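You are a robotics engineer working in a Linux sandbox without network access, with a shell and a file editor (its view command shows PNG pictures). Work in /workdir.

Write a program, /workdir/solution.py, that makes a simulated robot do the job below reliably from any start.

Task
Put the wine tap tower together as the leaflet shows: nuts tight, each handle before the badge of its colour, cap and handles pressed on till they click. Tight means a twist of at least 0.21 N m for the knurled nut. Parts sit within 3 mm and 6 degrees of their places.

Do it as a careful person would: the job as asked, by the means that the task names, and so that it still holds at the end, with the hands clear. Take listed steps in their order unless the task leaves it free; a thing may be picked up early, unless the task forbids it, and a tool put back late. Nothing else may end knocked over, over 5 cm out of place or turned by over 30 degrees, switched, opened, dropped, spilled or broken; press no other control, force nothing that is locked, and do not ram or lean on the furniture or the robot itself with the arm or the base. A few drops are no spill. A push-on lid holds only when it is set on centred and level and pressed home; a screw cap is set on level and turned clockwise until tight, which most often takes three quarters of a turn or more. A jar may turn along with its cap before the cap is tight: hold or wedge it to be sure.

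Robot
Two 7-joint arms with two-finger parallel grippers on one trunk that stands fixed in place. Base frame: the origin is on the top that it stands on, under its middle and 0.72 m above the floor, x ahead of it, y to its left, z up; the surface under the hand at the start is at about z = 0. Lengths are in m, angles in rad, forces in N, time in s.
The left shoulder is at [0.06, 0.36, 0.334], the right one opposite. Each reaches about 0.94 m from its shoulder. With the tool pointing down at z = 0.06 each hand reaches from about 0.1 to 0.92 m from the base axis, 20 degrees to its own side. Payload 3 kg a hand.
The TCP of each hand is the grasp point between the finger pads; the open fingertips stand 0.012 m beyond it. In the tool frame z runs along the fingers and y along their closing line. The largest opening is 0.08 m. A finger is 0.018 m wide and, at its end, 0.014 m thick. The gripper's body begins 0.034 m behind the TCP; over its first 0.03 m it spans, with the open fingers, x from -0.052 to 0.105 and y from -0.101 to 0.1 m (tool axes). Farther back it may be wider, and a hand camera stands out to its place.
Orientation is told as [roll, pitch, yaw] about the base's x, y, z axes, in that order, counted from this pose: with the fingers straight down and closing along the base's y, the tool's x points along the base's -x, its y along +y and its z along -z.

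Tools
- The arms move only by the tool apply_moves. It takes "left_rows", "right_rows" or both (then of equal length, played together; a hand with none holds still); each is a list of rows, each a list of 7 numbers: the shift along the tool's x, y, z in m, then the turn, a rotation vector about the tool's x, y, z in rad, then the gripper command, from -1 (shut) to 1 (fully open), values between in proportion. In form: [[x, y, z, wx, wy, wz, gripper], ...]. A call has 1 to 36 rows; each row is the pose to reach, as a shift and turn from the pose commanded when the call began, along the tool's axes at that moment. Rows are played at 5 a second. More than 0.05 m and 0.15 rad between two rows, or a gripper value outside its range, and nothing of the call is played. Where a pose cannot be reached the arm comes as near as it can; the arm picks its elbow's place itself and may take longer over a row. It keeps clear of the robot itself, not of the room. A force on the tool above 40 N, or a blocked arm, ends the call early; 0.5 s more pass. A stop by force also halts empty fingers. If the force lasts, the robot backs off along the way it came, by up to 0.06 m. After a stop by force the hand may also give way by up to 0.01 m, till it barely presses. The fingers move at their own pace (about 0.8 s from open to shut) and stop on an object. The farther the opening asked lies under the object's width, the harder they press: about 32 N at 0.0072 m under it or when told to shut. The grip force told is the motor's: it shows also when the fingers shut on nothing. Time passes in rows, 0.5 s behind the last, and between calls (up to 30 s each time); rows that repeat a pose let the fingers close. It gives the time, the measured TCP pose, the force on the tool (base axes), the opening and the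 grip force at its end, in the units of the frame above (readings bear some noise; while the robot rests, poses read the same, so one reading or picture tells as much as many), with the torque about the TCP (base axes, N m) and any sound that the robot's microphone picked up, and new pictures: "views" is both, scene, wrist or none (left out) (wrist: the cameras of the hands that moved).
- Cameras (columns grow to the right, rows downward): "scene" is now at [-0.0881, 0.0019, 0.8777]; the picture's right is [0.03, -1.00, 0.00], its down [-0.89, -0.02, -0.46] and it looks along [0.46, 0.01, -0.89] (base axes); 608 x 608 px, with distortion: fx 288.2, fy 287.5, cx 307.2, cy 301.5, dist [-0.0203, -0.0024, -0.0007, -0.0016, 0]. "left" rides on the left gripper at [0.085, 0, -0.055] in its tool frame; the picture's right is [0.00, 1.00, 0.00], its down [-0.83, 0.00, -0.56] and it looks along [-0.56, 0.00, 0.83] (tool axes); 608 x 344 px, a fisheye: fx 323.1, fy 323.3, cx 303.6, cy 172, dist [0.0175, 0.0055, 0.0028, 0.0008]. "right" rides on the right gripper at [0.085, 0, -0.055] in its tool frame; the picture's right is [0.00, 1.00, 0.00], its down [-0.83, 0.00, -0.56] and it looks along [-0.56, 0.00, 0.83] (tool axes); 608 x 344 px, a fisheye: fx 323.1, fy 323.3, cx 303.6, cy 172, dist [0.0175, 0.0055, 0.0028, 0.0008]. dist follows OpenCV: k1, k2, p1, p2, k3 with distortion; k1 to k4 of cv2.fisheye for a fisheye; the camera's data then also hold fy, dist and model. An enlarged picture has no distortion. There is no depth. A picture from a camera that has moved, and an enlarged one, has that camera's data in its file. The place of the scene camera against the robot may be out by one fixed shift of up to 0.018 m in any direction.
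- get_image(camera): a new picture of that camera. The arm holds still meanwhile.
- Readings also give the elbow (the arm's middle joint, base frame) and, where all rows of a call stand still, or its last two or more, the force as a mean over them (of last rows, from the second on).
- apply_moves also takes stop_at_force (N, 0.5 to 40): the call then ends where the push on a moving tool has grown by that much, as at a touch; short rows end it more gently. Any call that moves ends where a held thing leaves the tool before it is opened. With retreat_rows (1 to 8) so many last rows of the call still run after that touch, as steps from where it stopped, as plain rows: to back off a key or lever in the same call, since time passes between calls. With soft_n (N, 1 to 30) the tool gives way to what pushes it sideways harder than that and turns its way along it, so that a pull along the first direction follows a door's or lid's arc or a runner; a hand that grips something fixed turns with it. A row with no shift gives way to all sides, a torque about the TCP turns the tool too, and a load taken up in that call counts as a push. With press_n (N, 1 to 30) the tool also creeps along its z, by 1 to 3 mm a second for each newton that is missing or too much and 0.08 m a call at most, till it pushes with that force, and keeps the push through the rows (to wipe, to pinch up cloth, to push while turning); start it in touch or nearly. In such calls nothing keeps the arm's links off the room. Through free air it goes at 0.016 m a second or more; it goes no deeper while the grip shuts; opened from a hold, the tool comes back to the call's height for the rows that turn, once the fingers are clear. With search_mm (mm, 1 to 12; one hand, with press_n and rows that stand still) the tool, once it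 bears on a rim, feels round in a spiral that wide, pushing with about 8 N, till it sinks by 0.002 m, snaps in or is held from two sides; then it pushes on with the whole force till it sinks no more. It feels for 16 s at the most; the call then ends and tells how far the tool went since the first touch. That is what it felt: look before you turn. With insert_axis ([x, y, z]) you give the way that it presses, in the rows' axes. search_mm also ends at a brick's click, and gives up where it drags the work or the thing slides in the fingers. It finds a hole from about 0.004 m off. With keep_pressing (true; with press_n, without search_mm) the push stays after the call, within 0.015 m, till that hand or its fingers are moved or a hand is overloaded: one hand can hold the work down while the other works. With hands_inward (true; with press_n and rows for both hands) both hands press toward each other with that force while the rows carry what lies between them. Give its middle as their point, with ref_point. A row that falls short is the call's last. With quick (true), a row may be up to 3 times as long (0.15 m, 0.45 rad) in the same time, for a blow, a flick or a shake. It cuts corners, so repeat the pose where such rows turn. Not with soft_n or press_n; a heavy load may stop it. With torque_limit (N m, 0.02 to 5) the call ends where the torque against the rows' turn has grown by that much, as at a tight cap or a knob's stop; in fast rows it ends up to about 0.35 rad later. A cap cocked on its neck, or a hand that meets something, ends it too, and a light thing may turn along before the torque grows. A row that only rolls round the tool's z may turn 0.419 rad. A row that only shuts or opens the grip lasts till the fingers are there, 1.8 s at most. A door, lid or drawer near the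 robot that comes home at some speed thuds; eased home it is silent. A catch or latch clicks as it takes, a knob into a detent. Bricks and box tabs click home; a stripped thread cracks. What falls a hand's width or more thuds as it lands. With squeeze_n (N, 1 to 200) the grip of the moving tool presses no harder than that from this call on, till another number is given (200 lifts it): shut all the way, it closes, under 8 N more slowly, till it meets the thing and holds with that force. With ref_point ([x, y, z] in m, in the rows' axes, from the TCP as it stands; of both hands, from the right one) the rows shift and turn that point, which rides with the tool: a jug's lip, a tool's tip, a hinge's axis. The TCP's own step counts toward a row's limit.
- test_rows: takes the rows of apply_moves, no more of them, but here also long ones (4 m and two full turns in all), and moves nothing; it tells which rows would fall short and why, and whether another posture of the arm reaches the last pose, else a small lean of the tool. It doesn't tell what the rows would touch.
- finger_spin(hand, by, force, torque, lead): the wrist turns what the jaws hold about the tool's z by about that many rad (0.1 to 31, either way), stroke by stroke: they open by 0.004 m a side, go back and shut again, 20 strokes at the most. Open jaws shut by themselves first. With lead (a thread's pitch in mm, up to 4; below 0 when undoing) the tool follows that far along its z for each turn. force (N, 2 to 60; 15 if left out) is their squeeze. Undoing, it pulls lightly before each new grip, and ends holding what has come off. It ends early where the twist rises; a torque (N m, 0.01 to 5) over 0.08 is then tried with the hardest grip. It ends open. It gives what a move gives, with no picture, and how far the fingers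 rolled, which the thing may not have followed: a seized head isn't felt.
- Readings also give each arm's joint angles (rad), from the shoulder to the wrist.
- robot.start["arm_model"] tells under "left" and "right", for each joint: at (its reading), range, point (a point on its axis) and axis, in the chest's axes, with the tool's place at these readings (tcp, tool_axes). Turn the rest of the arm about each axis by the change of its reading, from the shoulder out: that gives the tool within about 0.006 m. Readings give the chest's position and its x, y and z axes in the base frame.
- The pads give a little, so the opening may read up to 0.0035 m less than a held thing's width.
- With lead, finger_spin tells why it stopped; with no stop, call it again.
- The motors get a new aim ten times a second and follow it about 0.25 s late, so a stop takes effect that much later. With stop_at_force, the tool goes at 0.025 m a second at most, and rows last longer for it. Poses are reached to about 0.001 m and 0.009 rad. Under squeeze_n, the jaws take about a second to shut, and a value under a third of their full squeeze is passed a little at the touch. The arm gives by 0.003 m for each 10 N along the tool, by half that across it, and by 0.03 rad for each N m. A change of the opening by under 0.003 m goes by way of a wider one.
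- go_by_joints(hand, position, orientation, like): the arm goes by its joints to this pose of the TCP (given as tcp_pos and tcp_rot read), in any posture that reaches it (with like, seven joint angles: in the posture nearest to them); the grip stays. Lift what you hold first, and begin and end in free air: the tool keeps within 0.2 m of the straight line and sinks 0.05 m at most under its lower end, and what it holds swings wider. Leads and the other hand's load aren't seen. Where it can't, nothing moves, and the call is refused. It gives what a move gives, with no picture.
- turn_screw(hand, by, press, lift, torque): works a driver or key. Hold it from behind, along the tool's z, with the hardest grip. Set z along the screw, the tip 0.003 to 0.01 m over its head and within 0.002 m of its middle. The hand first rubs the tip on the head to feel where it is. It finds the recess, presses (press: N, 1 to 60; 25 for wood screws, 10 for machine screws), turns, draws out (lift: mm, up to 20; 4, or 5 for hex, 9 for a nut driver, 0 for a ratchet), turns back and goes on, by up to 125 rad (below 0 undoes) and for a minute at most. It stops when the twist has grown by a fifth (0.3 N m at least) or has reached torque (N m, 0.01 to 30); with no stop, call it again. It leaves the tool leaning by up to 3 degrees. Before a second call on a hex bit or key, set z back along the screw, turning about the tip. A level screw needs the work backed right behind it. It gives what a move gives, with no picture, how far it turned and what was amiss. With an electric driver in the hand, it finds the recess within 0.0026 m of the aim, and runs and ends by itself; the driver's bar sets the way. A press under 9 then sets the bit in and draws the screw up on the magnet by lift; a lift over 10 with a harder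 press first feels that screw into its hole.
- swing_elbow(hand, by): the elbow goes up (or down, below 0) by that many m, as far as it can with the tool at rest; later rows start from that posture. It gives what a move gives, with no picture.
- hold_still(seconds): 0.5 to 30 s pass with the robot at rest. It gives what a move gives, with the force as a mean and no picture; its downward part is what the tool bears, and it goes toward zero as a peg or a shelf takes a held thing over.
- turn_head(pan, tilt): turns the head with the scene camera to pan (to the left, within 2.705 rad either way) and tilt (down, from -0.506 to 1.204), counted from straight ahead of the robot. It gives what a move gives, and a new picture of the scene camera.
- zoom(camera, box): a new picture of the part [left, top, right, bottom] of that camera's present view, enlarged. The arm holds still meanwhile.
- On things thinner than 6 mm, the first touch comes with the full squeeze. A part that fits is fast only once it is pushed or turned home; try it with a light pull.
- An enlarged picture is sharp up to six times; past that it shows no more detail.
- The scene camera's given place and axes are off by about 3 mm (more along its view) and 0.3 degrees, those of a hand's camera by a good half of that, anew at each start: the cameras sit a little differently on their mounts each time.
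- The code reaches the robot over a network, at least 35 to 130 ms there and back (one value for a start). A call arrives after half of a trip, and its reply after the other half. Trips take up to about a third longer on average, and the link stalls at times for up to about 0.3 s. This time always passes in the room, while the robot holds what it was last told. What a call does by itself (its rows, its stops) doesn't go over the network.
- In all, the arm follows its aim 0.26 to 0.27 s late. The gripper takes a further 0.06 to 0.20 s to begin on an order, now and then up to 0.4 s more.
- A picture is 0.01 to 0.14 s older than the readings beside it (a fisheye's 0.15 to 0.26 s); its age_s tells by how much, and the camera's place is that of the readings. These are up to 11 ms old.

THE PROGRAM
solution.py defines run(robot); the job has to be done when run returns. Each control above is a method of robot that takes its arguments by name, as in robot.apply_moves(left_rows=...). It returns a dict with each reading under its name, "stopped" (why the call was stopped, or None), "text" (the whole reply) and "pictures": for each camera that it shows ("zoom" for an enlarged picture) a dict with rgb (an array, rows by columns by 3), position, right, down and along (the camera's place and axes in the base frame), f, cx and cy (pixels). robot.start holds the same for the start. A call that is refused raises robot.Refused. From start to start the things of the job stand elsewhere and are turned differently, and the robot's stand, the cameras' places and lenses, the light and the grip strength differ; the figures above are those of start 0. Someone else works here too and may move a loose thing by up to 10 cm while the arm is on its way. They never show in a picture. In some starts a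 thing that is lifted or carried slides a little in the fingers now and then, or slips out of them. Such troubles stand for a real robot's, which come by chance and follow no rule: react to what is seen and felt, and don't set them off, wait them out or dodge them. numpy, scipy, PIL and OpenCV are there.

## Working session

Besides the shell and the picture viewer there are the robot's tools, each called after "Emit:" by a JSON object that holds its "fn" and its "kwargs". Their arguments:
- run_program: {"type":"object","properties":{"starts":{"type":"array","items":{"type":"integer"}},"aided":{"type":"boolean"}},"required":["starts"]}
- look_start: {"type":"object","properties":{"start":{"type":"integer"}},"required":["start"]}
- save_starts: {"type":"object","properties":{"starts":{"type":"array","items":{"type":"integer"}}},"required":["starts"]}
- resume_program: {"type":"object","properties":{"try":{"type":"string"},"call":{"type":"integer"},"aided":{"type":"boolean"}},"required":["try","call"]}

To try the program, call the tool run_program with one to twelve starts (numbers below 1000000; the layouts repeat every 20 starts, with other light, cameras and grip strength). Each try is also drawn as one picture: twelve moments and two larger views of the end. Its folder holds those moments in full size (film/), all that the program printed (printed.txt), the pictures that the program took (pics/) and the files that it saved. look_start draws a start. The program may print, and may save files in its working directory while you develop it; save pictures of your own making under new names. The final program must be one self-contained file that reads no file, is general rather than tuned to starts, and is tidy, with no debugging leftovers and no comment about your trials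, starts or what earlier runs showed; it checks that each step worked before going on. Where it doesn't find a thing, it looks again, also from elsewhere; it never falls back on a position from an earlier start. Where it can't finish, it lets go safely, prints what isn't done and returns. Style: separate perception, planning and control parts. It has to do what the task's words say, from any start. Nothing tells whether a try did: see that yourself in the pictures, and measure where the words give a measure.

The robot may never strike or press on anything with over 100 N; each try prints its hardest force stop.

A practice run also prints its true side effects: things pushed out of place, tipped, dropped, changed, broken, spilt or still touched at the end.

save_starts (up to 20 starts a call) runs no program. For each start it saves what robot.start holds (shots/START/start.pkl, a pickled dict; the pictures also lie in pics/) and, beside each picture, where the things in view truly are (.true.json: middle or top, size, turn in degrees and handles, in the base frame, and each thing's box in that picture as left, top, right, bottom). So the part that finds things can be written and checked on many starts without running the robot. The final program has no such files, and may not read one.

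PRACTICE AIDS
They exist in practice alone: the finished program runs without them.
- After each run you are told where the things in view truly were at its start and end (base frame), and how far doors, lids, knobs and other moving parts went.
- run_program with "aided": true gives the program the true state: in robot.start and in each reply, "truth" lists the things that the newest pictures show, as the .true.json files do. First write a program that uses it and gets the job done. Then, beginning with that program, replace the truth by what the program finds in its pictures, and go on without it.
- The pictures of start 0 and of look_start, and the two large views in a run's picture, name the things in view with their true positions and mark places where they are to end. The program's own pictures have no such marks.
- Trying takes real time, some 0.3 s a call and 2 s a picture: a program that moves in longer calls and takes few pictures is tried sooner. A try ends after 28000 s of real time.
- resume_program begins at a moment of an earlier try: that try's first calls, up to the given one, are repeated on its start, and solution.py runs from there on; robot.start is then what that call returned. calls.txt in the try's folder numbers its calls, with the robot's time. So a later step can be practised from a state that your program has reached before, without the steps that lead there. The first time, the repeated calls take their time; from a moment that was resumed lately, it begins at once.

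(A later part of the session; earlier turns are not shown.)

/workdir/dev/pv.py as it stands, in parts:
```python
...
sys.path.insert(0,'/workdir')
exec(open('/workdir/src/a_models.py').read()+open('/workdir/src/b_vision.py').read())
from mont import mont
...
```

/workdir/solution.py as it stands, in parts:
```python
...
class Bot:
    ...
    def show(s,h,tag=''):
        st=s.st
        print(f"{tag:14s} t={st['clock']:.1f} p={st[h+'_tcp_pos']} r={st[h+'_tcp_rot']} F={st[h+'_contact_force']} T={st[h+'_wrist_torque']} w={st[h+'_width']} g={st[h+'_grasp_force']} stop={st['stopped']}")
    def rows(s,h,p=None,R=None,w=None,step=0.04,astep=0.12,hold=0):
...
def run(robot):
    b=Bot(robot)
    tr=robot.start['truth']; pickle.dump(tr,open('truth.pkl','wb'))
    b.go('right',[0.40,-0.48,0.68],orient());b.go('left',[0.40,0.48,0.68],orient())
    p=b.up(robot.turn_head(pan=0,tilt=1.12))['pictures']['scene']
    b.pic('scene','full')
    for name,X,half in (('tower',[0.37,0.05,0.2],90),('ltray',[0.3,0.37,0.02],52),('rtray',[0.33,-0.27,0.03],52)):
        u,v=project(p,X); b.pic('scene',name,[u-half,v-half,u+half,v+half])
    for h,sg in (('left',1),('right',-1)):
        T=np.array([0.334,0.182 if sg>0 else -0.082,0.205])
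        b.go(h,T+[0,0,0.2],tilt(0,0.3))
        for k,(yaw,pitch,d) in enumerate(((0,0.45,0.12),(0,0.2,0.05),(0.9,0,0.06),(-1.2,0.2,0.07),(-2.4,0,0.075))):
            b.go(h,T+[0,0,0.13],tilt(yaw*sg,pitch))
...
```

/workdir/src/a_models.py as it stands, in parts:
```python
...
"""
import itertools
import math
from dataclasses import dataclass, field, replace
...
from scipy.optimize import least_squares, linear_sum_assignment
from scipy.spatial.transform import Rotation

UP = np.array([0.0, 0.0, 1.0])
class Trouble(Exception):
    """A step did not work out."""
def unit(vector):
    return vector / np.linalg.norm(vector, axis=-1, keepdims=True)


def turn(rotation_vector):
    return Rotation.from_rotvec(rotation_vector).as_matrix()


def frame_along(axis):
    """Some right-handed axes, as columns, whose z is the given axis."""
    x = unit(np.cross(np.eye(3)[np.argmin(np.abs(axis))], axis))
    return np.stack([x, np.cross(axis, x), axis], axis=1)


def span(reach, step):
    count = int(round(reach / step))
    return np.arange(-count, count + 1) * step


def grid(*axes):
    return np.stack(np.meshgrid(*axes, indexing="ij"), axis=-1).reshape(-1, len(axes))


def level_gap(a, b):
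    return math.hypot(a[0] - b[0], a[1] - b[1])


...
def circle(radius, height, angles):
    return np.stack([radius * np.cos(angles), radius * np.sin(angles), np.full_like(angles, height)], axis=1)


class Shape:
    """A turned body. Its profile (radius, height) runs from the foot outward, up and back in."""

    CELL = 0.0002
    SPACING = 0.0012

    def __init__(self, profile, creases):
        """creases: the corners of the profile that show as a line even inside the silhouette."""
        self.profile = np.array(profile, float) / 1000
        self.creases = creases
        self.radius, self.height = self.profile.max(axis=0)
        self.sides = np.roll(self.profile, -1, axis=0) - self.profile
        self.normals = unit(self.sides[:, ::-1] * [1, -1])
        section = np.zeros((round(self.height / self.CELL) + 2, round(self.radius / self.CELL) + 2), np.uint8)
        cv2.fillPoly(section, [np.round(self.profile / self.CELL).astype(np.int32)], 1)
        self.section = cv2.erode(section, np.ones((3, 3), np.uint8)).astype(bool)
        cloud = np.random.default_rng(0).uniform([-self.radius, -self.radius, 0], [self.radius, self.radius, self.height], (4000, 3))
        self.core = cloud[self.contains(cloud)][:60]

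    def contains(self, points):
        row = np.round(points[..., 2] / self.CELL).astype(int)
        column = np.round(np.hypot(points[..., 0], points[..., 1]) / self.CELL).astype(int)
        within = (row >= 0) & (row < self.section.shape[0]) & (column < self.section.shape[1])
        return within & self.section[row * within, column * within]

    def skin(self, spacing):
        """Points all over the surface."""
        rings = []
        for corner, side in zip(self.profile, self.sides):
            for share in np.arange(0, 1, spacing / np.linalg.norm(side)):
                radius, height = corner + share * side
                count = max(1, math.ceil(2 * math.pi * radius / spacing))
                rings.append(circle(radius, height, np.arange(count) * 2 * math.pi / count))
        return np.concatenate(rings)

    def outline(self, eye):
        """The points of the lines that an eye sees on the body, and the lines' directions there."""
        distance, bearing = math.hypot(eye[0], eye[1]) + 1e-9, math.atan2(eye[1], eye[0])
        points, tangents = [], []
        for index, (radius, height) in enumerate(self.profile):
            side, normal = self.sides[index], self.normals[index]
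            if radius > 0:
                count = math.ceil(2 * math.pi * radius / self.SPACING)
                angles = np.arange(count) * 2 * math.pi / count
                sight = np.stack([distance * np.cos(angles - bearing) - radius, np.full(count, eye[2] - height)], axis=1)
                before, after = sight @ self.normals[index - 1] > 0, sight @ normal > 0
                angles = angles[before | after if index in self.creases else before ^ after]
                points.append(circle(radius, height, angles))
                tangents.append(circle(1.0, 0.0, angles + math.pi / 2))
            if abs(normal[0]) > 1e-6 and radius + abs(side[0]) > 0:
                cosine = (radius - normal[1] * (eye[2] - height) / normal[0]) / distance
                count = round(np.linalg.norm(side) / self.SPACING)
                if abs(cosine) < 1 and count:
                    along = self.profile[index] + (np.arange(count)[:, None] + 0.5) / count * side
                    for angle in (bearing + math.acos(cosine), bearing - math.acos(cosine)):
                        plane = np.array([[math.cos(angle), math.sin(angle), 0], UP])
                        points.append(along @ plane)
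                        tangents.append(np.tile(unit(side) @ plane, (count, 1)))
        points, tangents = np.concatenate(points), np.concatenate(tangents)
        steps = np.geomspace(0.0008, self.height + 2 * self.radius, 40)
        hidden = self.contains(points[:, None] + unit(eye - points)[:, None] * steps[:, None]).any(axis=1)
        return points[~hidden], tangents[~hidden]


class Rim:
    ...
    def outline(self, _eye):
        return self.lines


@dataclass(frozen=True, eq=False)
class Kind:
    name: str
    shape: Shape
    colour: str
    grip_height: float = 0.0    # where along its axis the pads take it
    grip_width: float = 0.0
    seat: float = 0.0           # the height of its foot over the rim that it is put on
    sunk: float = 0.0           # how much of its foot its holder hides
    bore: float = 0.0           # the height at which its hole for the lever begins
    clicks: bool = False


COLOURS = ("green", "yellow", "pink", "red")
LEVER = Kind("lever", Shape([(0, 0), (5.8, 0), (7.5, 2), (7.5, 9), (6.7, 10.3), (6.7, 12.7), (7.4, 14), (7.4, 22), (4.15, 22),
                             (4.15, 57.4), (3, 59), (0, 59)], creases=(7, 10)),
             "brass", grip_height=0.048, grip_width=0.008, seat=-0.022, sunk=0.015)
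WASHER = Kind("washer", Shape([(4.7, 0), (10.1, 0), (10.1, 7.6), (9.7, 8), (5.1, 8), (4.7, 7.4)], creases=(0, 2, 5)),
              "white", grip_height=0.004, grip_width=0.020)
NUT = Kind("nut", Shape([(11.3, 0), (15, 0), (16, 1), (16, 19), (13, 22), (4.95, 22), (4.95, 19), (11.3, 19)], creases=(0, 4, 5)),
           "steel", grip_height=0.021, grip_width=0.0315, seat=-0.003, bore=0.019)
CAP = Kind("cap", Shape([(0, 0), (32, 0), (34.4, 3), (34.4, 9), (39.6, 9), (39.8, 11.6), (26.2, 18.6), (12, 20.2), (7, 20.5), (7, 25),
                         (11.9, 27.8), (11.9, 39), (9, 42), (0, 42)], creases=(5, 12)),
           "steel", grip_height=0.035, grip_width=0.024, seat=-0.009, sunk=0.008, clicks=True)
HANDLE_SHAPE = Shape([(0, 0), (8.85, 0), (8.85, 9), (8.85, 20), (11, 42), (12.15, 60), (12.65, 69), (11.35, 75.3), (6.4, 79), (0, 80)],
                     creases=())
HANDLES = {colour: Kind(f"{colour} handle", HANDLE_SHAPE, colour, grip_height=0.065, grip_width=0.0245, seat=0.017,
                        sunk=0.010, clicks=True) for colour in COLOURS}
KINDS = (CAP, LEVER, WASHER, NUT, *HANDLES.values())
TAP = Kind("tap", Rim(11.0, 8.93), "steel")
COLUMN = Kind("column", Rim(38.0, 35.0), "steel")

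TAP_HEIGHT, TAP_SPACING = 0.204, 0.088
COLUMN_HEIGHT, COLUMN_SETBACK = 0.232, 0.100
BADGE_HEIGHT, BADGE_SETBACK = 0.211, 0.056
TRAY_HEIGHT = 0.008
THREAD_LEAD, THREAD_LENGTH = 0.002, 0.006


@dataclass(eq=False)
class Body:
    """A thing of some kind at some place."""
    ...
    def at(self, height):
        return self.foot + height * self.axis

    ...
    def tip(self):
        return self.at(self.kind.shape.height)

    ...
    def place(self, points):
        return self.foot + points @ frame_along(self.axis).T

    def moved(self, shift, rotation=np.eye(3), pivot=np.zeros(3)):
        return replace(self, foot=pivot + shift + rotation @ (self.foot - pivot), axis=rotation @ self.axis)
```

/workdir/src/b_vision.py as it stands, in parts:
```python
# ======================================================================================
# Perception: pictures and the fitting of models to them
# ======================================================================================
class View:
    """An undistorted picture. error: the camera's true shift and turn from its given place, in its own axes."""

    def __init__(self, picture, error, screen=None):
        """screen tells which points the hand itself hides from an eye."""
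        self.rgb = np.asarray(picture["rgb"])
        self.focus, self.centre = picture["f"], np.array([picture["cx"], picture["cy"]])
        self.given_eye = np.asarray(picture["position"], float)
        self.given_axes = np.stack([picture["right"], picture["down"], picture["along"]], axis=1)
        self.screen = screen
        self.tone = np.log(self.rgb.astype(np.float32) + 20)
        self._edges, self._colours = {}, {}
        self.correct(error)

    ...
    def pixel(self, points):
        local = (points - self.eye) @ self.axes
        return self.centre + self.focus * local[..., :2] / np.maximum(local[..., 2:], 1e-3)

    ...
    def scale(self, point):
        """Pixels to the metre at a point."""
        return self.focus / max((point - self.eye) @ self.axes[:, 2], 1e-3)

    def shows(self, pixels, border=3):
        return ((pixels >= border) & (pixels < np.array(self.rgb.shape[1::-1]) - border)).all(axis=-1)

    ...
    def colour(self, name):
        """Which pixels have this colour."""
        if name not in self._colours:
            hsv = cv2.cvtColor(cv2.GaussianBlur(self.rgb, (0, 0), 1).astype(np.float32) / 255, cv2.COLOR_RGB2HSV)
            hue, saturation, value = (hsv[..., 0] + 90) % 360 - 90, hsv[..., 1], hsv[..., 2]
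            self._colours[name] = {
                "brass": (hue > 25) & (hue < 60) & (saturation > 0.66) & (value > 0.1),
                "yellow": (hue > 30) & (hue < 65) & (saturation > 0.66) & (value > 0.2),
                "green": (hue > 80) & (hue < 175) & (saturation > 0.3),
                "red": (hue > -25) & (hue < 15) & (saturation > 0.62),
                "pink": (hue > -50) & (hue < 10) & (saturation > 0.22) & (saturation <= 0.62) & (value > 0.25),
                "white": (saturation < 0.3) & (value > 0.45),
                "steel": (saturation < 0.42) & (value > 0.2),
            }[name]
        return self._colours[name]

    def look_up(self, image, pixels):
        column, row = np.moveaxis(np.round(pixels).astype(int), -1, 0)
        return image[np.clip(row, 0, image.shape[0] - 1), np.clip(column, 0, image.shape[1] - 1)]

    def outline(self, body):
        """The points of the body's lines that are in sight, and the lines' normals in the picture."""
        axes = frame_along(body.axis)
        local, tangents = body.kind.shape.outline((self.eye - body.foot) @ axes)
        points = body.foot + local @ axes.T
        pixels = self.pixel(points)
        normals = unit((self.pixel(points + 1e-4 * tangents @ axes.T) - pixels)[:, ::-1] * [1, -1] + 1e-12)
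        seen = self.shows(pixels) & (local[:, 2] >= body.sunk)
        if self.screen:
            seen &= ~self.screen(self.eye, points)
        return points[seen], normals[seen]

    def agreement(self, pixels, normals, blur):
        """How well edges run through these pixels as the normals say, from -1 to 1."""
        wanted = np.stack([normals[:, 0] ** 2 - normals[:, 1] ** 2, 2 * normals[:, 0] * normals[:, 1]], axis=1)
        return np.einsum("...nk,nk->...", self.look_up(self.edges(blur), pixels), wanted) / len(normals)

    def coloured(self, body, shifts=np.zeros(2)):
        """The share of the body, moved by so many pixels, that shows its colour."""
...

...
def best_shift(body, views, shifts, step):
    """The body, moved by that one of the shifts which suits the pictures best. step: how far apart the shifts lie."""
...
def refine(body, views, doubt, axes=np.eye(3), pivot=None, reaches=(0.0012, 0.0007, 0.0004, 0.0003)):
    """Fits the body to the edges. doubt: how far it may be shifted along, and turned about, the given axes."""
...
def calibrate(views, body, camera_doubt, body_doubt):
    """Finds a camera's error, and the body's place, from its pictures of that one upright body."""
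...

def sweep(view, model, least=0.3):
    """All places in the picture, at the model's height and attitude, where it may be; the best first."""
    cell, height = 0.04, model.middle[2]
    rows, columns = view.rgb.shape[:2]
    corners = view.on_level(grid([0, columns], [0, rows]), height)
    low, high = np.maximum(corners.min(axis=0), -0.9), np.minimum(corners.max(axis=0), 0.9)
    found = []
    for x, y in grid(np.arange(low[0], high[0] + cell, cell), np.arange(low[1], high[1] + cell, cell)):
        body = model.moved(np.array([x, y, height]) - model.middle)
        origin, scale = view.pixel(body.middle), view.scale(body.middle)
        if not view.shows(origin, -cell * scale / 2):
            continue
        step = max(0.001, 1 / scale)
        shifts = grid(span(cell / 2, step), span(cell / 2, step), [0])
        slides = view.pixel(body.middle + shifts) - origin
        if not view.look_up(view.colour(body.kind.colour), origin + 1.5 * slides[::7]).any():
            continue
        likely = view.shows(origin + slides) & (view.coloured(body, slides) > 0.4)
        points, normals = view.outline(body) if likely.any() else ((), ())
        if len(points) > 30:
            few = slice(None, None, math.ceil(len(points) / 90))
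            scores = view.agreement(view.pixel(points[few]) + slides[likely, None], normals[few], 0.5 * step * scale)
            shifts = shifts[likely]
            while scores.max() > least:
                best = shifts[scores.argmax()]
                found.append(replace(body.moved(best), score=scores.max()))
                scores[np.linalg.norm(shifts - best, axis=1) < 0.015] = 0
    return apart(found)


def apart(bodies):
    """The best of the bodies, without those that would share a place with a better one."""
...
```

View /tmp/m.png

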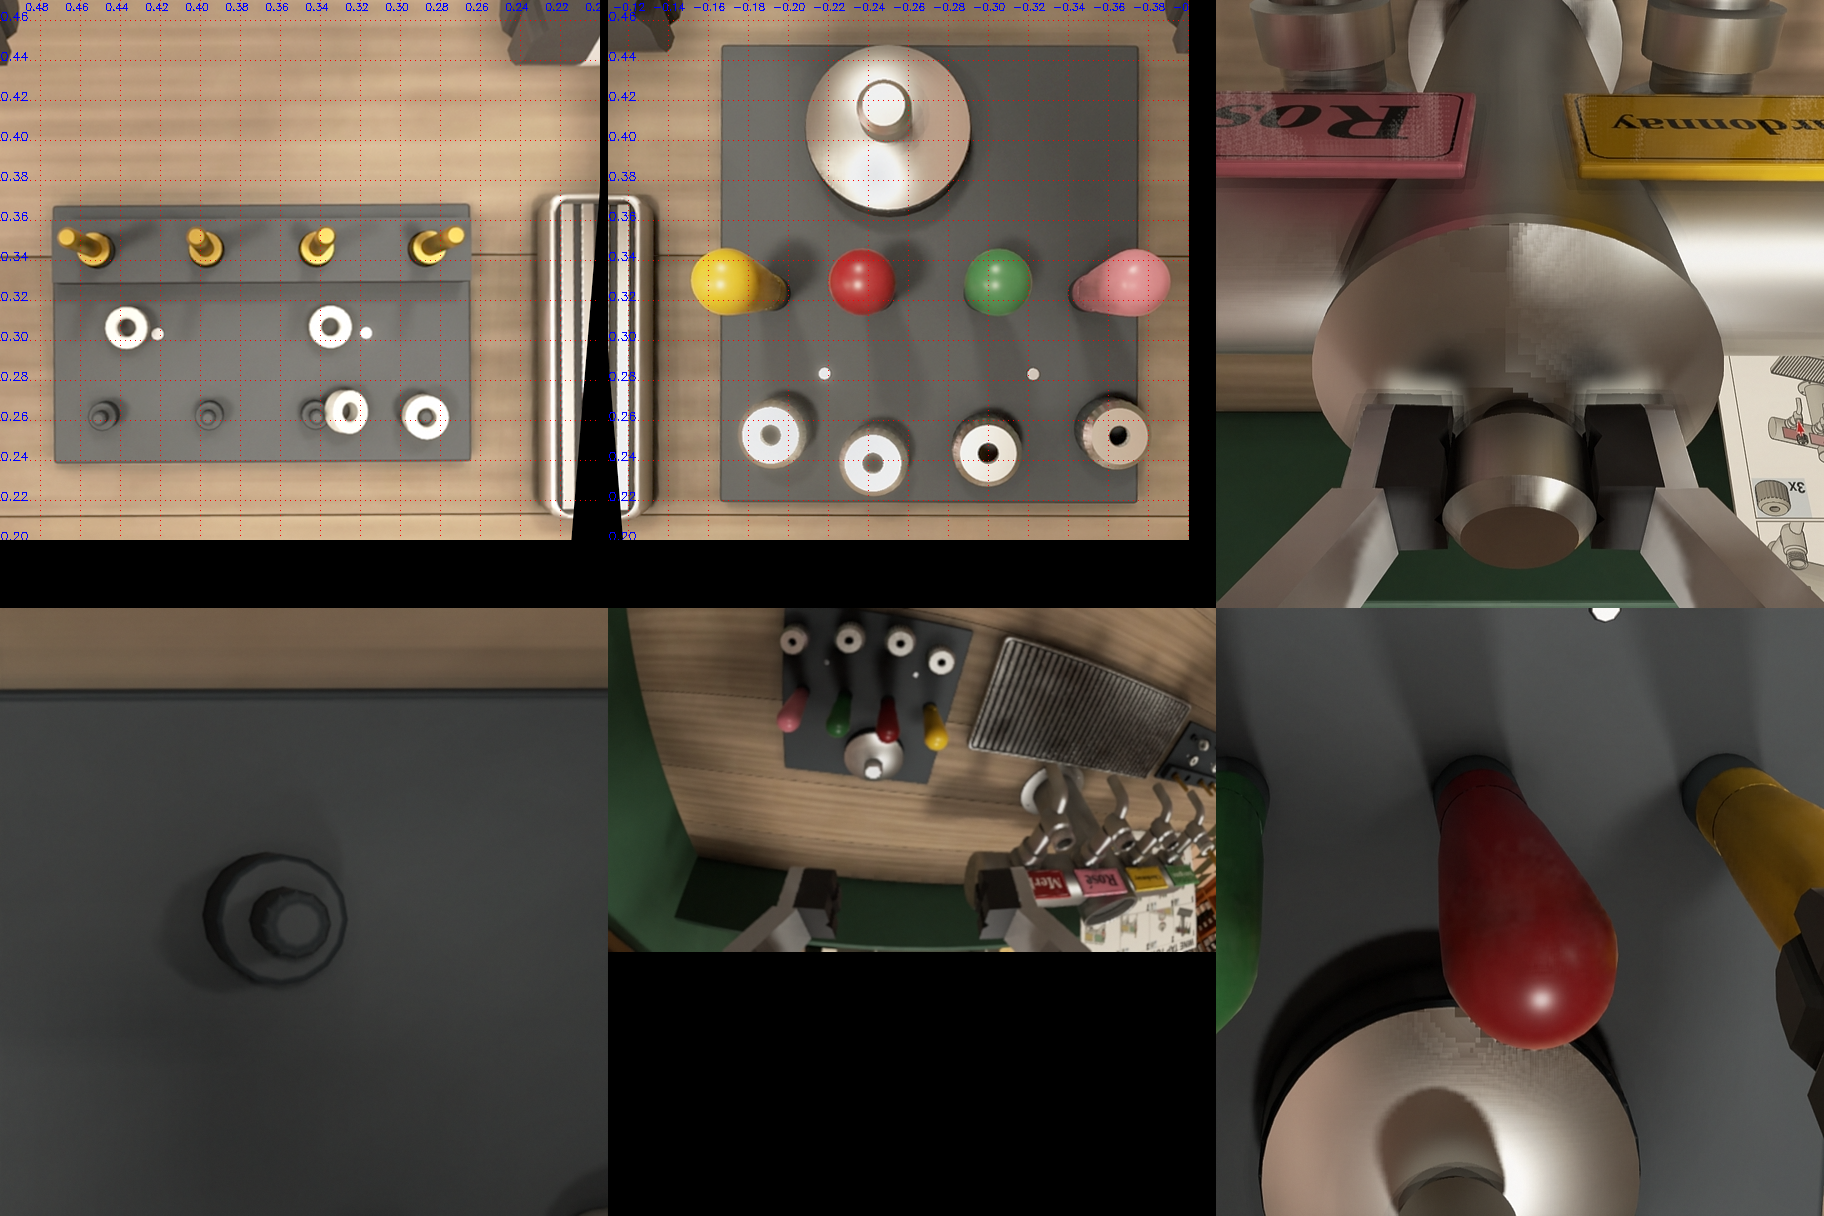

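```bash
cd /workdir; python3 - <<'E'
s=open('src/a_models.py').read()
# surface sampling as a free function
a=s.index('    def skin(self, spacing):');b=s.index('    def outline(self, eye):')
s=s[:a]+s[b:]
s=s.replace('''class Shape:
''','''def skin(profile, spacing):
    """Points all over the surface that a profile sweeps round the z axis."""
    rings = []
    for corner, side in zip(profile, np.roll(profile, -1, axis=0) - profile):
        for share in np.arange(0, 1, spacing / np.linalg.norm(side)):
            radius, height = corner + share * side
            count = max(1, math.ceil(2 * math.pi * radius / spacing))
            rings.append(circle(radius, height, np.arange(count) * 2 * math.pi / count))
    return np.concatenate(rings)


class Shape:
''')
s=s.replace('''        self.core = cloud[self.contains(cloud)][:60]
''','''        self.core = cloud[self.contains(cloud)][:60]
        self.skin = skin(self.profile, max(0.003, self.radius / 6))
''')
s=s.replace('import itertools\n','')
s=s.replace('from scipy.spatial.transform','from scipy.spatial import cKDTree\nfrom scipy.spatial.transform')
s+='''@dataclass
class Tower:
    taps: list          # from left to right
    column: Body
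    colours: list       # of the badge behind each tap

    @property
    def axes(self):
        """Columns: toward its back, toward its left, up."""
        left = unit((self.taps[0].foot - self.taps[-1].foot) * [1, 1, 0])
        return np.stack([np.cross(left, UP), left, UP], axis=1)


# A pose of a hand is [x, y, z, yaw, pitch]. Its fingers always close along a level line, and a
# pitch above zero raises its camera.

def tool_axes(pose):
    cy, sy, cp, sp = math.cos(pose[3]), math.sin(pose[3]), math.cos(pose[4]), math.sin(pose[4])
    return np.array([[-cy * cp, -sy, -cy * sp], [-sy * cp, cy, -sy * sp], [sp, 0, -cp]])


def shifted(pose, shift):
    return pose + [*shift, 0, 0]


def hand_blocks(opening):
    """The half of the hand with y above zero, in tool axes: lower corners and upper corners. The finger comes first."""
    inner = opening / 2
    blocks = np.array([[(-0.009, inner, -0.007), (0.009, inner + 0.014, 0.012)],
                       [(-0.010, inner + 0.005, -0.016), (0.010, inner + 0.021, -0.007)],
                       [(-0.011, inner + 0.002, -0.034), (0.011, inner + 0.026, -0.016)],
                       [(-0.022, 0, -0.050), (0.022, 0.106, -0.031)],
                       [(-0.033, 0, -0.106), (0.033, 0.106, -0.050)],
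                       [(-0.055, 0, -0.084), (-0.029, 0.019, -0.039)],
                       [(0.069, 0, -0.084), (0.111, 0.016, -0.042)],
                       [(0.028, 0, -0.097), (0.080, 0.010, -0.058)],
                       [(-0.048, 0, -0.150), (0.048, 0.092, -0.106)]])
    return blocks[:, 0], blocks[:, 1]


'''
open('src/a_models.py','w').write(s)
s=open('src/b_vision.py').read()
s=s.replace('''"brass": (hue > 25) & (hue < 60) & (saturation > 0.66) & (value > 0.1),''','''"brass": (hue > 22) & (hue < 62) & (saturation > 0.58) & (value > 0.1),''')
s=s.replace('''"yellow": (hue > 30) & (hue < 65) & (saturation > 0.66) & (value > 0.2),''','''"yellow": (hue > 28) & (hue < 68) & (saturation > 0.68) & (value > 0.2),''')
s=s.replace('''"red": (hue > -25) & (hue < 15) & (saturation > 0.62),''','''"red": (hue > -25) & (hue < 16) & (saturation > 0.65),''')
s=s.replace('''"pink": (hue > -50) & (hue < 10) & (saturation > 0.22) & (saturation <= 0.62) & (value > 0.25),''','''"pink": (hue > -50) & (hue < 14) & (saturation > 0.25) & (saturation <= 0.65) & (value > 0.25),''')
s=s.replace('''        normals = unit((self.pixel(points + 1e-4 * tangents @ axes.T) - pixels)[:, ::-1] * [1, -1] + 1e-12)
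        seen = self.shows(pixels) & (local[:, 2] >= body.sunk)
''','''        strokes = self.pixel(points + 1e-4 * tangents @ axes.T) - pixels
        normals = unit(strokes[:, ::-1] * [1, -1] + 1e-12)
        lengths = np.minimum(1.3e4 * np.linalg.norm(strokes, axis=1) / self.scale(body.middle), 1)
        evenly = np.diff(np.floor(np.cumsum(lengths)), prepend=0) > 0
        seen = evenly & self.shows(pixels) & (local[:, 2] >= body.sunk)
''')
s=s.replace('''        likely = view.shows(origin + slides) & (view.coloured(body, slides) > 0.4)
''','''        likely = view.shows(origin + slides, body.kind.shape.radius * scale) & (view.coloured(body, slides) > 0.4)
''')
s=s.replace('''            scores = view.agreement(view.pixel(points[few]) + slides[likely, None], normals[few], 0.5 * step * scale)
''','''            scores = view.agreement(view.pixel(points[few]) + slides[likely, None], normals[few], 0.5 * step * scale)
''')
s=s.replace('''        points, normals = view.outline(body) if likely.any() else ((), ())
        if len(points) > 30:
''','''        if likely.any():
            points, normals = view.outline(body, whole=True)
''')
s=s.replace('''    def outline(self, body):
        """The points of the body's lines that are in sight, and the lines' normals in the picture."""''','''    def outline(self, body, whole=False):
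        """The points of the body's lines that are in sight (or all of them), and the lines' normals in the picture."""''')
s=s.replace('''        seen = evenly & self.shows(pixels) & (local[:, 2] >= body.sunk)
        if self.screen:
            seen &= ~self.screen(self.eye, points)
''','''        seen = evenly & (local[:, 2] >= body.sunk)
        if not whole:
            seen &= self.shows(pixels) & ~self.screen(self.eye, points)
''')
s=s.replace('def __init__(self, picture, error, screen=None):','def __init__(self, picture, error, screen):')
s=s.replace('def sweep(view, model, least=0.3):','def sweep(view, model, least):')
open('src/b_vision.py','w').write(s)
E
cat > src/c_find.py <<'E'
# ======================================================================================
# Perception: finding the things
# ======================================================================================

FIXED = 1e-6        # the doubt of a number that is known
SEEN = 0.62         # the rating from which a part counts as found


def find_tower(view):
    """The tower, as a round opening with a row of four taps before it, or None."""
    rims = sweep(view, Body(TAP, TAP_HEIGHT * UP), 0.55)
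    best, chosen = 0.0, None
    for column in sweep(view, Body(COLUMN, COLUMN_HEIGHT * UP), 0.5)[:5] if len(rims) >= 4 else ():
        for yaw in span(math.pi / 2, 0.02):
            places = column.foot + grid([-COLUMN_SETBACK], TAP_SPACING * (1.5 - np.arange(4)), [0]) @ turn(yaw * UP).T
            taps = [min(rims, key=lambda rim: level_gap(rim.foot, place)) for place in places]
            merit = column.score + sum(tap.score for tap in taps)
            if merit > best and all(level_gap(tap.foot, place) < 0.009 for tap, place in zip(taps, places)):
                best, chosen = merit, Tower(taps, column, [])
    if chosen is None:
        return None
    badge = grid([BADGE_SETBACK], span(0.028, 0.004), BADGE_HEIGHT - TAP_HEIGHT + span(0.01, 0.002)) @ chosen.axes.T
    shares = np.array([[view.look_up(view.colour(colour), view.pixel(tap.foot + badge)).mean() for colour in COLOURS]
                       for tap in chosen.taps])
    taps, colours = linear_sum_assignment(shares, maximize=True)
    chosen.colours = [COLOURS[colour] for colour in colours]
    return chosen if np.sort(shares[taps, colours])[1] > 0.2 else None


def headings(count, tilt):
    angles = np.arange(count) * 2 * math.pi / count
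    return circle(math.sin(tilt), math.cos(tilt), angles)


def tilted(body, axis):
    """The body turned about its middle."""
    return replace(body, foot=body.middle - axis * body.kind.shape.height / 2, axis=axis)


def attitudes(kind, fallen):
    """The ways in which a part may rest on a tray."""
    upright = Body(kind, TRAY_HEIGHT * UP, sunk=kind.sunk)
    if not fallen:
        return [upright]
    axes = list(headings(32 if kind.shape.height > 0.05 else 12, math.pi / 2))
    if kind is NUT:
        axes.append(-UP)
    if kind is CAP:
        axes = list(headings(12, 2.3))
    bodies = [tilted(replace(upright, sunk=0.0), axis) for axis in axes]
    return [upright] + [body.moved((TRAY_HEIGHT - lowest(body)) * UP) for body in bodies]


def lowest(body):
    return body.place(body.kind.shape.skin)[:, 2].min()


def candidates(view, kinds, fallen, least):
    found = []
    for kind in kinds:
        found += apart([body for model in attitudes(kind, fallen) for body in sweep(view, model, least)])[:8]
    return sorted(found, key=lambda body: -body.score)


def slack(body):
    """How far the tilt of a resting part may differ from that of its model."""
    return 0.2 if body.kind is WASHER or body.tilt > 0.3 else 0.03


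def locate(body, views):
    """Height and attitude of a part that the first of the pictures shows."""
    sight = views[0].eye - body.middle
    shifts = (grid(span(0.002, 0.001), span(0.002, 0.001), [0])[:, None]
              + np.arange(-0.012, 0.024, 0.0015)[:, None] * sight / sight[2]).reshape(-1, 3)
    starts = [body]
    if body.kind is WASHER and body.tilt < 0.3:
        starts += [tilted(body, axis) for axis in headings(8, 0.5)]
    starts = sorted((best_shift(start, views, shifts, 0.001) for start in starts), key=lambda start: -start.score)
    fits = [refine(start, views, [0.003] * 3 + [slack(start)] * 3, reaches=(0.002, 0.001, 0.0005)) for start in starts[:3]]
    return straightened(max(fits, key=lambda fit: fit.score))


def straightened(body):
    if body.kind is WASHER and body.axis[2] < 0:
        body = tilted(body, -body.axis)
    return tilted(body, UP.copy()) if body.tilt < 0.12 else body


def find_parts(views, kinds, fallen):
    """The loose parts that two pictures from different places show."""
    found = [locate(body, views) for body in candidates(views[0], kinds, fallen, 0.45)]
    shares = [min(view.coloured(body) for view in views) for body in found]
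    return apart([replace(body, score=body.score + 0.1 * share) for body, share in zip(found, shares)
                  if body.score > SEEN and share > 0.35 and lowest(body) > -0.004])


def find_again(body, view):
    """The part in a close picture, if it is still within a few millimetres of where it was; else None."""
    start = best_shift(body, [view], grid(span(0.008, 0.0007), span(0.008, 0.0007), [0]), 0.0007)
    fit = refine(start, [view], [0.002, 0.002, 0.0002] + [slack(body) / 3] * 3)
    return straightened(fit) if fit.score > 0.55 and view.coloured(fit) > 0.3 else None


def find_mounted(body, view):
    """The part on the tower, at whatever height near that of its place the picture shows it."""
    start = best_shift(body, [view], grid(span(0.0007, 0.0007), span(0.0007, 0.0007), span(0.008, 0.0005)), 0.0005)
    if body.kind is LEVER:
        return refine(start, [view], [0.0004, 0.0004, 0.001, 0.03, 0.03, FIXED], pivot=start.foot)
    return refine(start, [view], [0.0004, 0.0004, 0.002, 0.01, 0.01, FIXED])


def find_in_hand(body, view, position, axes):
    """The held part, which can have slid along the pads and turned between them since it was where body says."""
    doubt = [0.002, 0.0003, 0.002, 0.01, 0.06, FIXED]
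    fit = refine(body, [view], doubt, axes, position)
    if fit.score > 0.8:
        return fit
    shifts = grid(span(0.010, 0.001), [0], span(0.010, 0.001)) @ axes.T
    starts = [best_shift(body.moved(np.zeros(3), turn(angle * axes[:, 1]), position), [view], shifts, 0.001) for angle in span(0.6, 0.06)]
    others = [refine(start, [view], doubt, axes, position) for start in sorted(starts, key=lambda start: -start.score)[:4]]
    other = max(others, key=lambda other: other.score)
    return other if other.score > fit.score + 0.03 else fit


def behind_fingers(position, axes, opening):
    """A function that tells which points the fingers hide from an eye."""
    low, high = (corners[:3] for corners in hand_blocks(opening))
    low, high = np.concatenate([low, low * [1, -1, 1]]), np.concatenate([high, high * [1, -1, 1]])
    low, high = np.minimum(low, high) - 0.0006, np.maximum(low, high) + 0.0006

    def screen(eye, points):
        start, rays = (eye - position) @ axes, (points - eye) @ axes + 1e-12
        one, other = (low - start) / rays[:, None], (high - start) / rays[:, None]
        enter, leave = np.minimum(one, other).max(axis=2), np.maximum(one, other).min(axis=2)
        return ((enter < leave) & (enter < 1) & (leave > 0)).any(axis=1)
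    return screen


class Cameras:
    """Takes enlarged pictures of places, and keeps the errors of the cameras' mounts."""

    def __init__(self, link, arms):
        self.link, self.arms = link, arms
        self.errors = {name: np.zeros(6) for name in ("scene", *arms)}
        self.lenses = {}
        for name in self.errors:
            self.note(name, link.robot.start["pictures"][name])

    def carrier(self, name):
        return (self.arms[name].position, self.arms[name].axes) if name in self.arms else (np.zeros(3), np.eye(3))

    def note(self, name, picture):
        position, axes = self.carrier(name)
        self.lenses[name] = (picture, (picture["position"] - position) @ axes,
                             axes.T @ np.stack([picture["right"], picture["down"], picture["along"]], axis=1))

    def turn_head(self, pan, tilt):
        self.note("scene", self.link.call("turn_head", pan=pan, tilt=tilt)["pictures"]["scene"])

    def view(self, name, target, radius):
        """A picture of what lies within that radius of the target."""
        picture, mount, mount_axes = self.lenses[name]
        position, axes = self.carrier(name)
        x, y, z = (target - position - axes @ mount) @ axes @ mount_axes
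        fisheye, off = picture.get("model") == "fisheye", math.hypot(x, y) + 1e-9
        stretch = math.atan2(off, z) / off if fisheye else 1 / max(z, 0.05)
        size = np.array(picture["rgb"].shape[1::-1])
        half = int(np.clip(picture["f"] * radius / math.hypot(off, z) * (1 if fisheye else 1.1), 40, size.min() // 2))
        middle = np.clip(np.array([picture["cx"], picture["cy"]]) + picture["f"] * stretch * np.array([x, y]), half, size - half)
        box = [int(edge) for edge in (*(middle - half), *(middle + half))]
        screen = (behind_fingers(position, axes, self.arms[name].width) if name in self.arms
                  else lambda _eye, points: np.zeros(len(points), bool))
        return View(self.link.call("zoom", camera=name, box=box)["pictures"]["zoom"], self.errors[name], screen)


E
cat > src/d_plan.py <<'E'
# ======================================================================================
# Planning
# ======================================================================================

def tube(start, end, radius, spacing=0.006):
    length = np.linalg.norm(end - start)
    profile = np.array([(0, 0), (radius, 0), (radius, length), (0, length)])
    return start + skin(profile, spacing) @ frame_along(unit(end - start)).T


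def block(origin, axes, low, high, spacing=0.006):
    lines = [np.linspace(a, b, math.ceil((b - a) / spacing) + 1) for a, b in zip(low, high)]
    return origin + grid(*lines) @ axes.T


class World:
    """What is known of the room: the points of all fixed things, the loose parts and the mounted ones."""

    GIVE = 0.003        # flat supports count as this much lower, since the fingertips must come close to them

    def __init__(self, shoulders):
        self.fixtures = [tube(shoulder * [1, 1, 0], shoulder + 0.07 * UP, 0.085, 0.015) for shoulder in shoulders]
        self.loose, self.mounted = [], []

    def add_tower(self, tower):
        axes = tower.axes
        back, left = axes[:, 0], axes[:, 1]
        for tap in tower.taps:
            rim = tap.foot
            self.fixtures += [tube(rim - 0.015 * UP, rim, 0.011, 0.004), tube(rim - 0.05 * UP, rim - 0.012 * UP, 0.015),
                              tube(rim - 0.027 * UP, rim - 0.027 * UP + 0.07 * back, 0.016),
                              block(rim, axes, (-0.041, -0.008, -0.078), (-0.024, 0.008, -0.035)),
                              block(rim, axes, (-0.030, -0.008, -0.050), (-0.010, 0.008, -0.028)),
                              block(rim, axes, (0.052, -0.037, -0.012), (0.060, 0.037, 0.025))]
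        top = tower.column.foot
        base, bar = top * [1, 1, 0], top - 0.054 * UP
        self.fixtures += [tube(base, top, 0.038, 0.008), tube(bar - 0.176 * left, bar + 0.176 * left, 0.034, 0.008),
                          tube(base, base + 0.005 * UP, 0.056, 0.008),
                          block(base, axes, (-0.222, -0.182, 0.018 - self.GIVE), (-0.060, 0.182, 0.018 - self.GIVE), 0.008)]

    def add_holders(self, tower):
        """The trays, which are where the parts stand in them. Behind the levers the leaflet leans back on its stand."""
        standing = [part for part in self.loose if part.tilt < 0.1]
        levers = [part.foot * [1, 1, 0] for part in standing if part.kind is LEVER]
        handles = [part.foot * [1, 1, 0] for part in standing if part.kind.shape is HANDLE_SHAPE]
        plate = TRAY_HEIGHT - self.GIVE
        axes = row_axes(levers, tower.axes)
        for spot in levers:
            peg = spot - 0.080 * axes[:, 0]
            self.fixtures += [block(spot, axes, (-0.104, -0.026, plate), (0.024, 0.026, plate)),
                              block(spot, axes, (-0.015, -0.026, 0.016), (0.015, 0.026, 0.022), 0.005),
                              tube(peg + TRAY_HEIGHT * UP, peg + (0.016 - self.GIVE / 2) * UP, 0.0078, 0.003),
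                              tube(peg + 0.016 * UP, peg + 0.024 * UP, 0.004, 0.003)]
        if levers:
            slope = turn(0.53 * axes[:, 1]) @ axes
            self.fixtures.append(block(np.mean(levers, axis=0) + 0.036 * axes[:, 0], slope, (0, -0.2, 0), (0, 0.3, 0.3), 0.012))
        axes = row_axes(handles, tower.axes)
        for spot in handles:
            self.fixtures += [block(spot, axes, (-0.104, -0.026, plate), (0.124, 0.026, plate)),
                              tube(spot + TRAY_HEIGHT * UP, spot + 0.022 * UP, 0.012, 0.004)]
        self.fixtures += [tube(part.foot, part.foot + 0.009 * UP, 0.041) for part in standing if part.kind is CAP]

    def obstacles(self, without=None):
        bodies = [body for body in self.loose + self.mounted if body is not without]
        return cKDTree(np.concatenate(self.fixtures + [body.place(body.kind.shape.skin) for body in bodies]))


def row_axes(spots, usual):
    """Back, left and up of a row of holders."""
    if len(spots) < 2:
        return usual
    left = np.linalg.svd(np.array(spots) - np.mean(spots, axis=0))[2][0]
    left = left * np.sign(left @ usual[:, 1])
    return np.stack([np.cross(left, UP), left, UP], axis=1)


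def to_hand(body, position, axes):
    return replace(body, foot=(body.foot - position) @ axes, axis=body.axis @ axes, sunk=0.0)


def from_hand(load, position, axes):
    return replace(load, foot=position + axes @ load.foot, axis=axes @ load.axis)


def upright_pose(load, foot, yaw):
    """The pose of the hand in which its load stands upright with its foot there."""
    pose = np.array([0, 0, 0, yaw, math.atan2(load.axis[0], -load.axis[2])])
    return shifted(pose, foot - tool_axes(pose) @ load.foot)


def between(start, end, step, angle=0.13):
    """Poses from start (left out) to end, no farther apart than that."""
    count = max(1, math.ceil(np.linalg.norm(end[:3] - start[:3]) / step), math.ceil(np.linalg.norm(end[3:] - start[3:]) / angle))
    return list(np.linspace(start, end, count + 1)[1:])


class Reach:
    """What one arm can reach, and how near it comes to things."""

    UPPER_ARM, FOREARM, HAND, OFFSET = 0.327, 0.393, 0.207, 0.088
    CORNERS = grid([0, 1], [0, 1], [0, 1])[:, None]

    def __init__(self, model, chest):
        self.shoulder = np.array(model["point"][1]) + chest
        self.roll_range = model["range"][6]

    def wrist(self, pose):
        """The end of the hand's axis, and the wrist's joint, which stands off from it toward the shoulder."""
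        along = tool_axes(pose)[:, 2]
        end = pose[:3] - self.HAND * along
        aside = self.shoulder - end
        return end, end + self.OFFSET * unit(aside - (aside @ along) * along)

    def ease(self, pose):
        """How far the pose is from the limits of the arm; below zero it is out of reach."""
        way = self.wrist(pose)[1] - self.shoulder
        stretch, roll = np.linalg.norm(way), pose[3] - math.atan2(way[1], way[0])
        return min(stretch - 0.205, 0.70 - stretch, 0.1 * (roll - self.roll_range[0] - 0.1), 0.1 * (self.roll_range[1] - 0.1 - roll))

    def yaws(self):
        return np.round(np.mean(self.roll_range), 1) + span(3.6, 0.2)

    def clearance(self, pose, opening, obstacles, load=None):
        """The least distance of hand, wrist, forearm and load from the obstacles and the table; 0.04 at most."""
        axes = tool_axes(pose)
        low, high = hand_blocks(opening)
        end, wrist = self.wrist(pose)
        forearm = self.forearm(wrist)
        balls = np.array([end, end + 0.04 * axes[:, 2], wrist, wrist + 0.1 * forearm, wrist + 0.2 * forearm])
        gap = min(0.04, np.minimum(obstacles.query(balls, distance_upper_bound=0.11)[0], balls[:, 2]).min() - 0.065,
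                  pose[2] + ((low + self.CORNERS * (high - low)) @ axes[2]).min() + World.GIVE)
        local = (obstacles.data - pose[:3]) @ axes
        local = local[(np.abs(local[:, 1]) < 0.146) & (np.abs(local[:, 0] - 0.02) < 0.13) & (np.abs(local[:, 2] + 0.035) < 0.155)]
        if not len(local):
            return gap
        if load is not None:
            heights = (local - load.middle) @ load.axis
            radii = np.linalg.norm(local - load.middle - heights[:, None] * load.axis, axis=1)
            gap = min(gap, np.hypot(np.maximum(np.abs(heights) - load.kind.shape.height / 2, 0),
                                    np.maximum(radii - load.kind.shape.radius, 0)).min())
        local[:, 1] = np.abs(local[:, 1])
        outside = np.maximum(np.maximum(low[:, None] - local, local - high[:, None]), 0)
        return min(gap, math.sqrt(np.einsum("bnk,bnk->bn", outside, outside).min()))

    def forearm(self, wrist):
        """The direction from the wrist to a raised elbow."""
        distance = np.linalg.norm(self.shoulder - wrist)
        toward = (self.shoulder - wrist) / distance
        cosine = np.clip((distance ** 2 + self.FOREARM ** 2 - self.UPPER_ARM ** 2) / (2 * distance * self.FOREARM), -1, 1)
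        return cosine * toward + math.sqrt(1 - cosine ** 2) * unit(UP - toward[2] * toward)

    def route(self, start, goal, opening, obstacles, load=None):
        """A way aside, up, across and down, as a list of (pose, length of a row on the way there); None if there is none."""
        known = {}

        def room(pose):
            key = tuple(np.round(pose, 4))
            if key not in known:
                known[key] = self.clearance(pose, opening, obstacles, load) if self.ease(pose) > least_ease else -1.0
            return known[key]

        def leg_room(a, b, margin):
            least = room(a)
            for pose in between(a, b, 0.01, 0.1):
                near_ends = min(room(end) - 0.0015 + 0.15 * np.linalg.norm(pose[:3] - end[:3]) for end in (start, goal))
                if room(pose) < max(min(margin, near_ends), 1e-4 if room(start) > 0.001 else 0.0):
                    return None
                least = min(least, room(pose))
            return least

        def climb(end, height, margin):
            if end[2] >= height:
                return [end]
            for shift in ASIDE:
                way = [end, end + shift, shifted(end + shift, (height - end[2]) * UP)]
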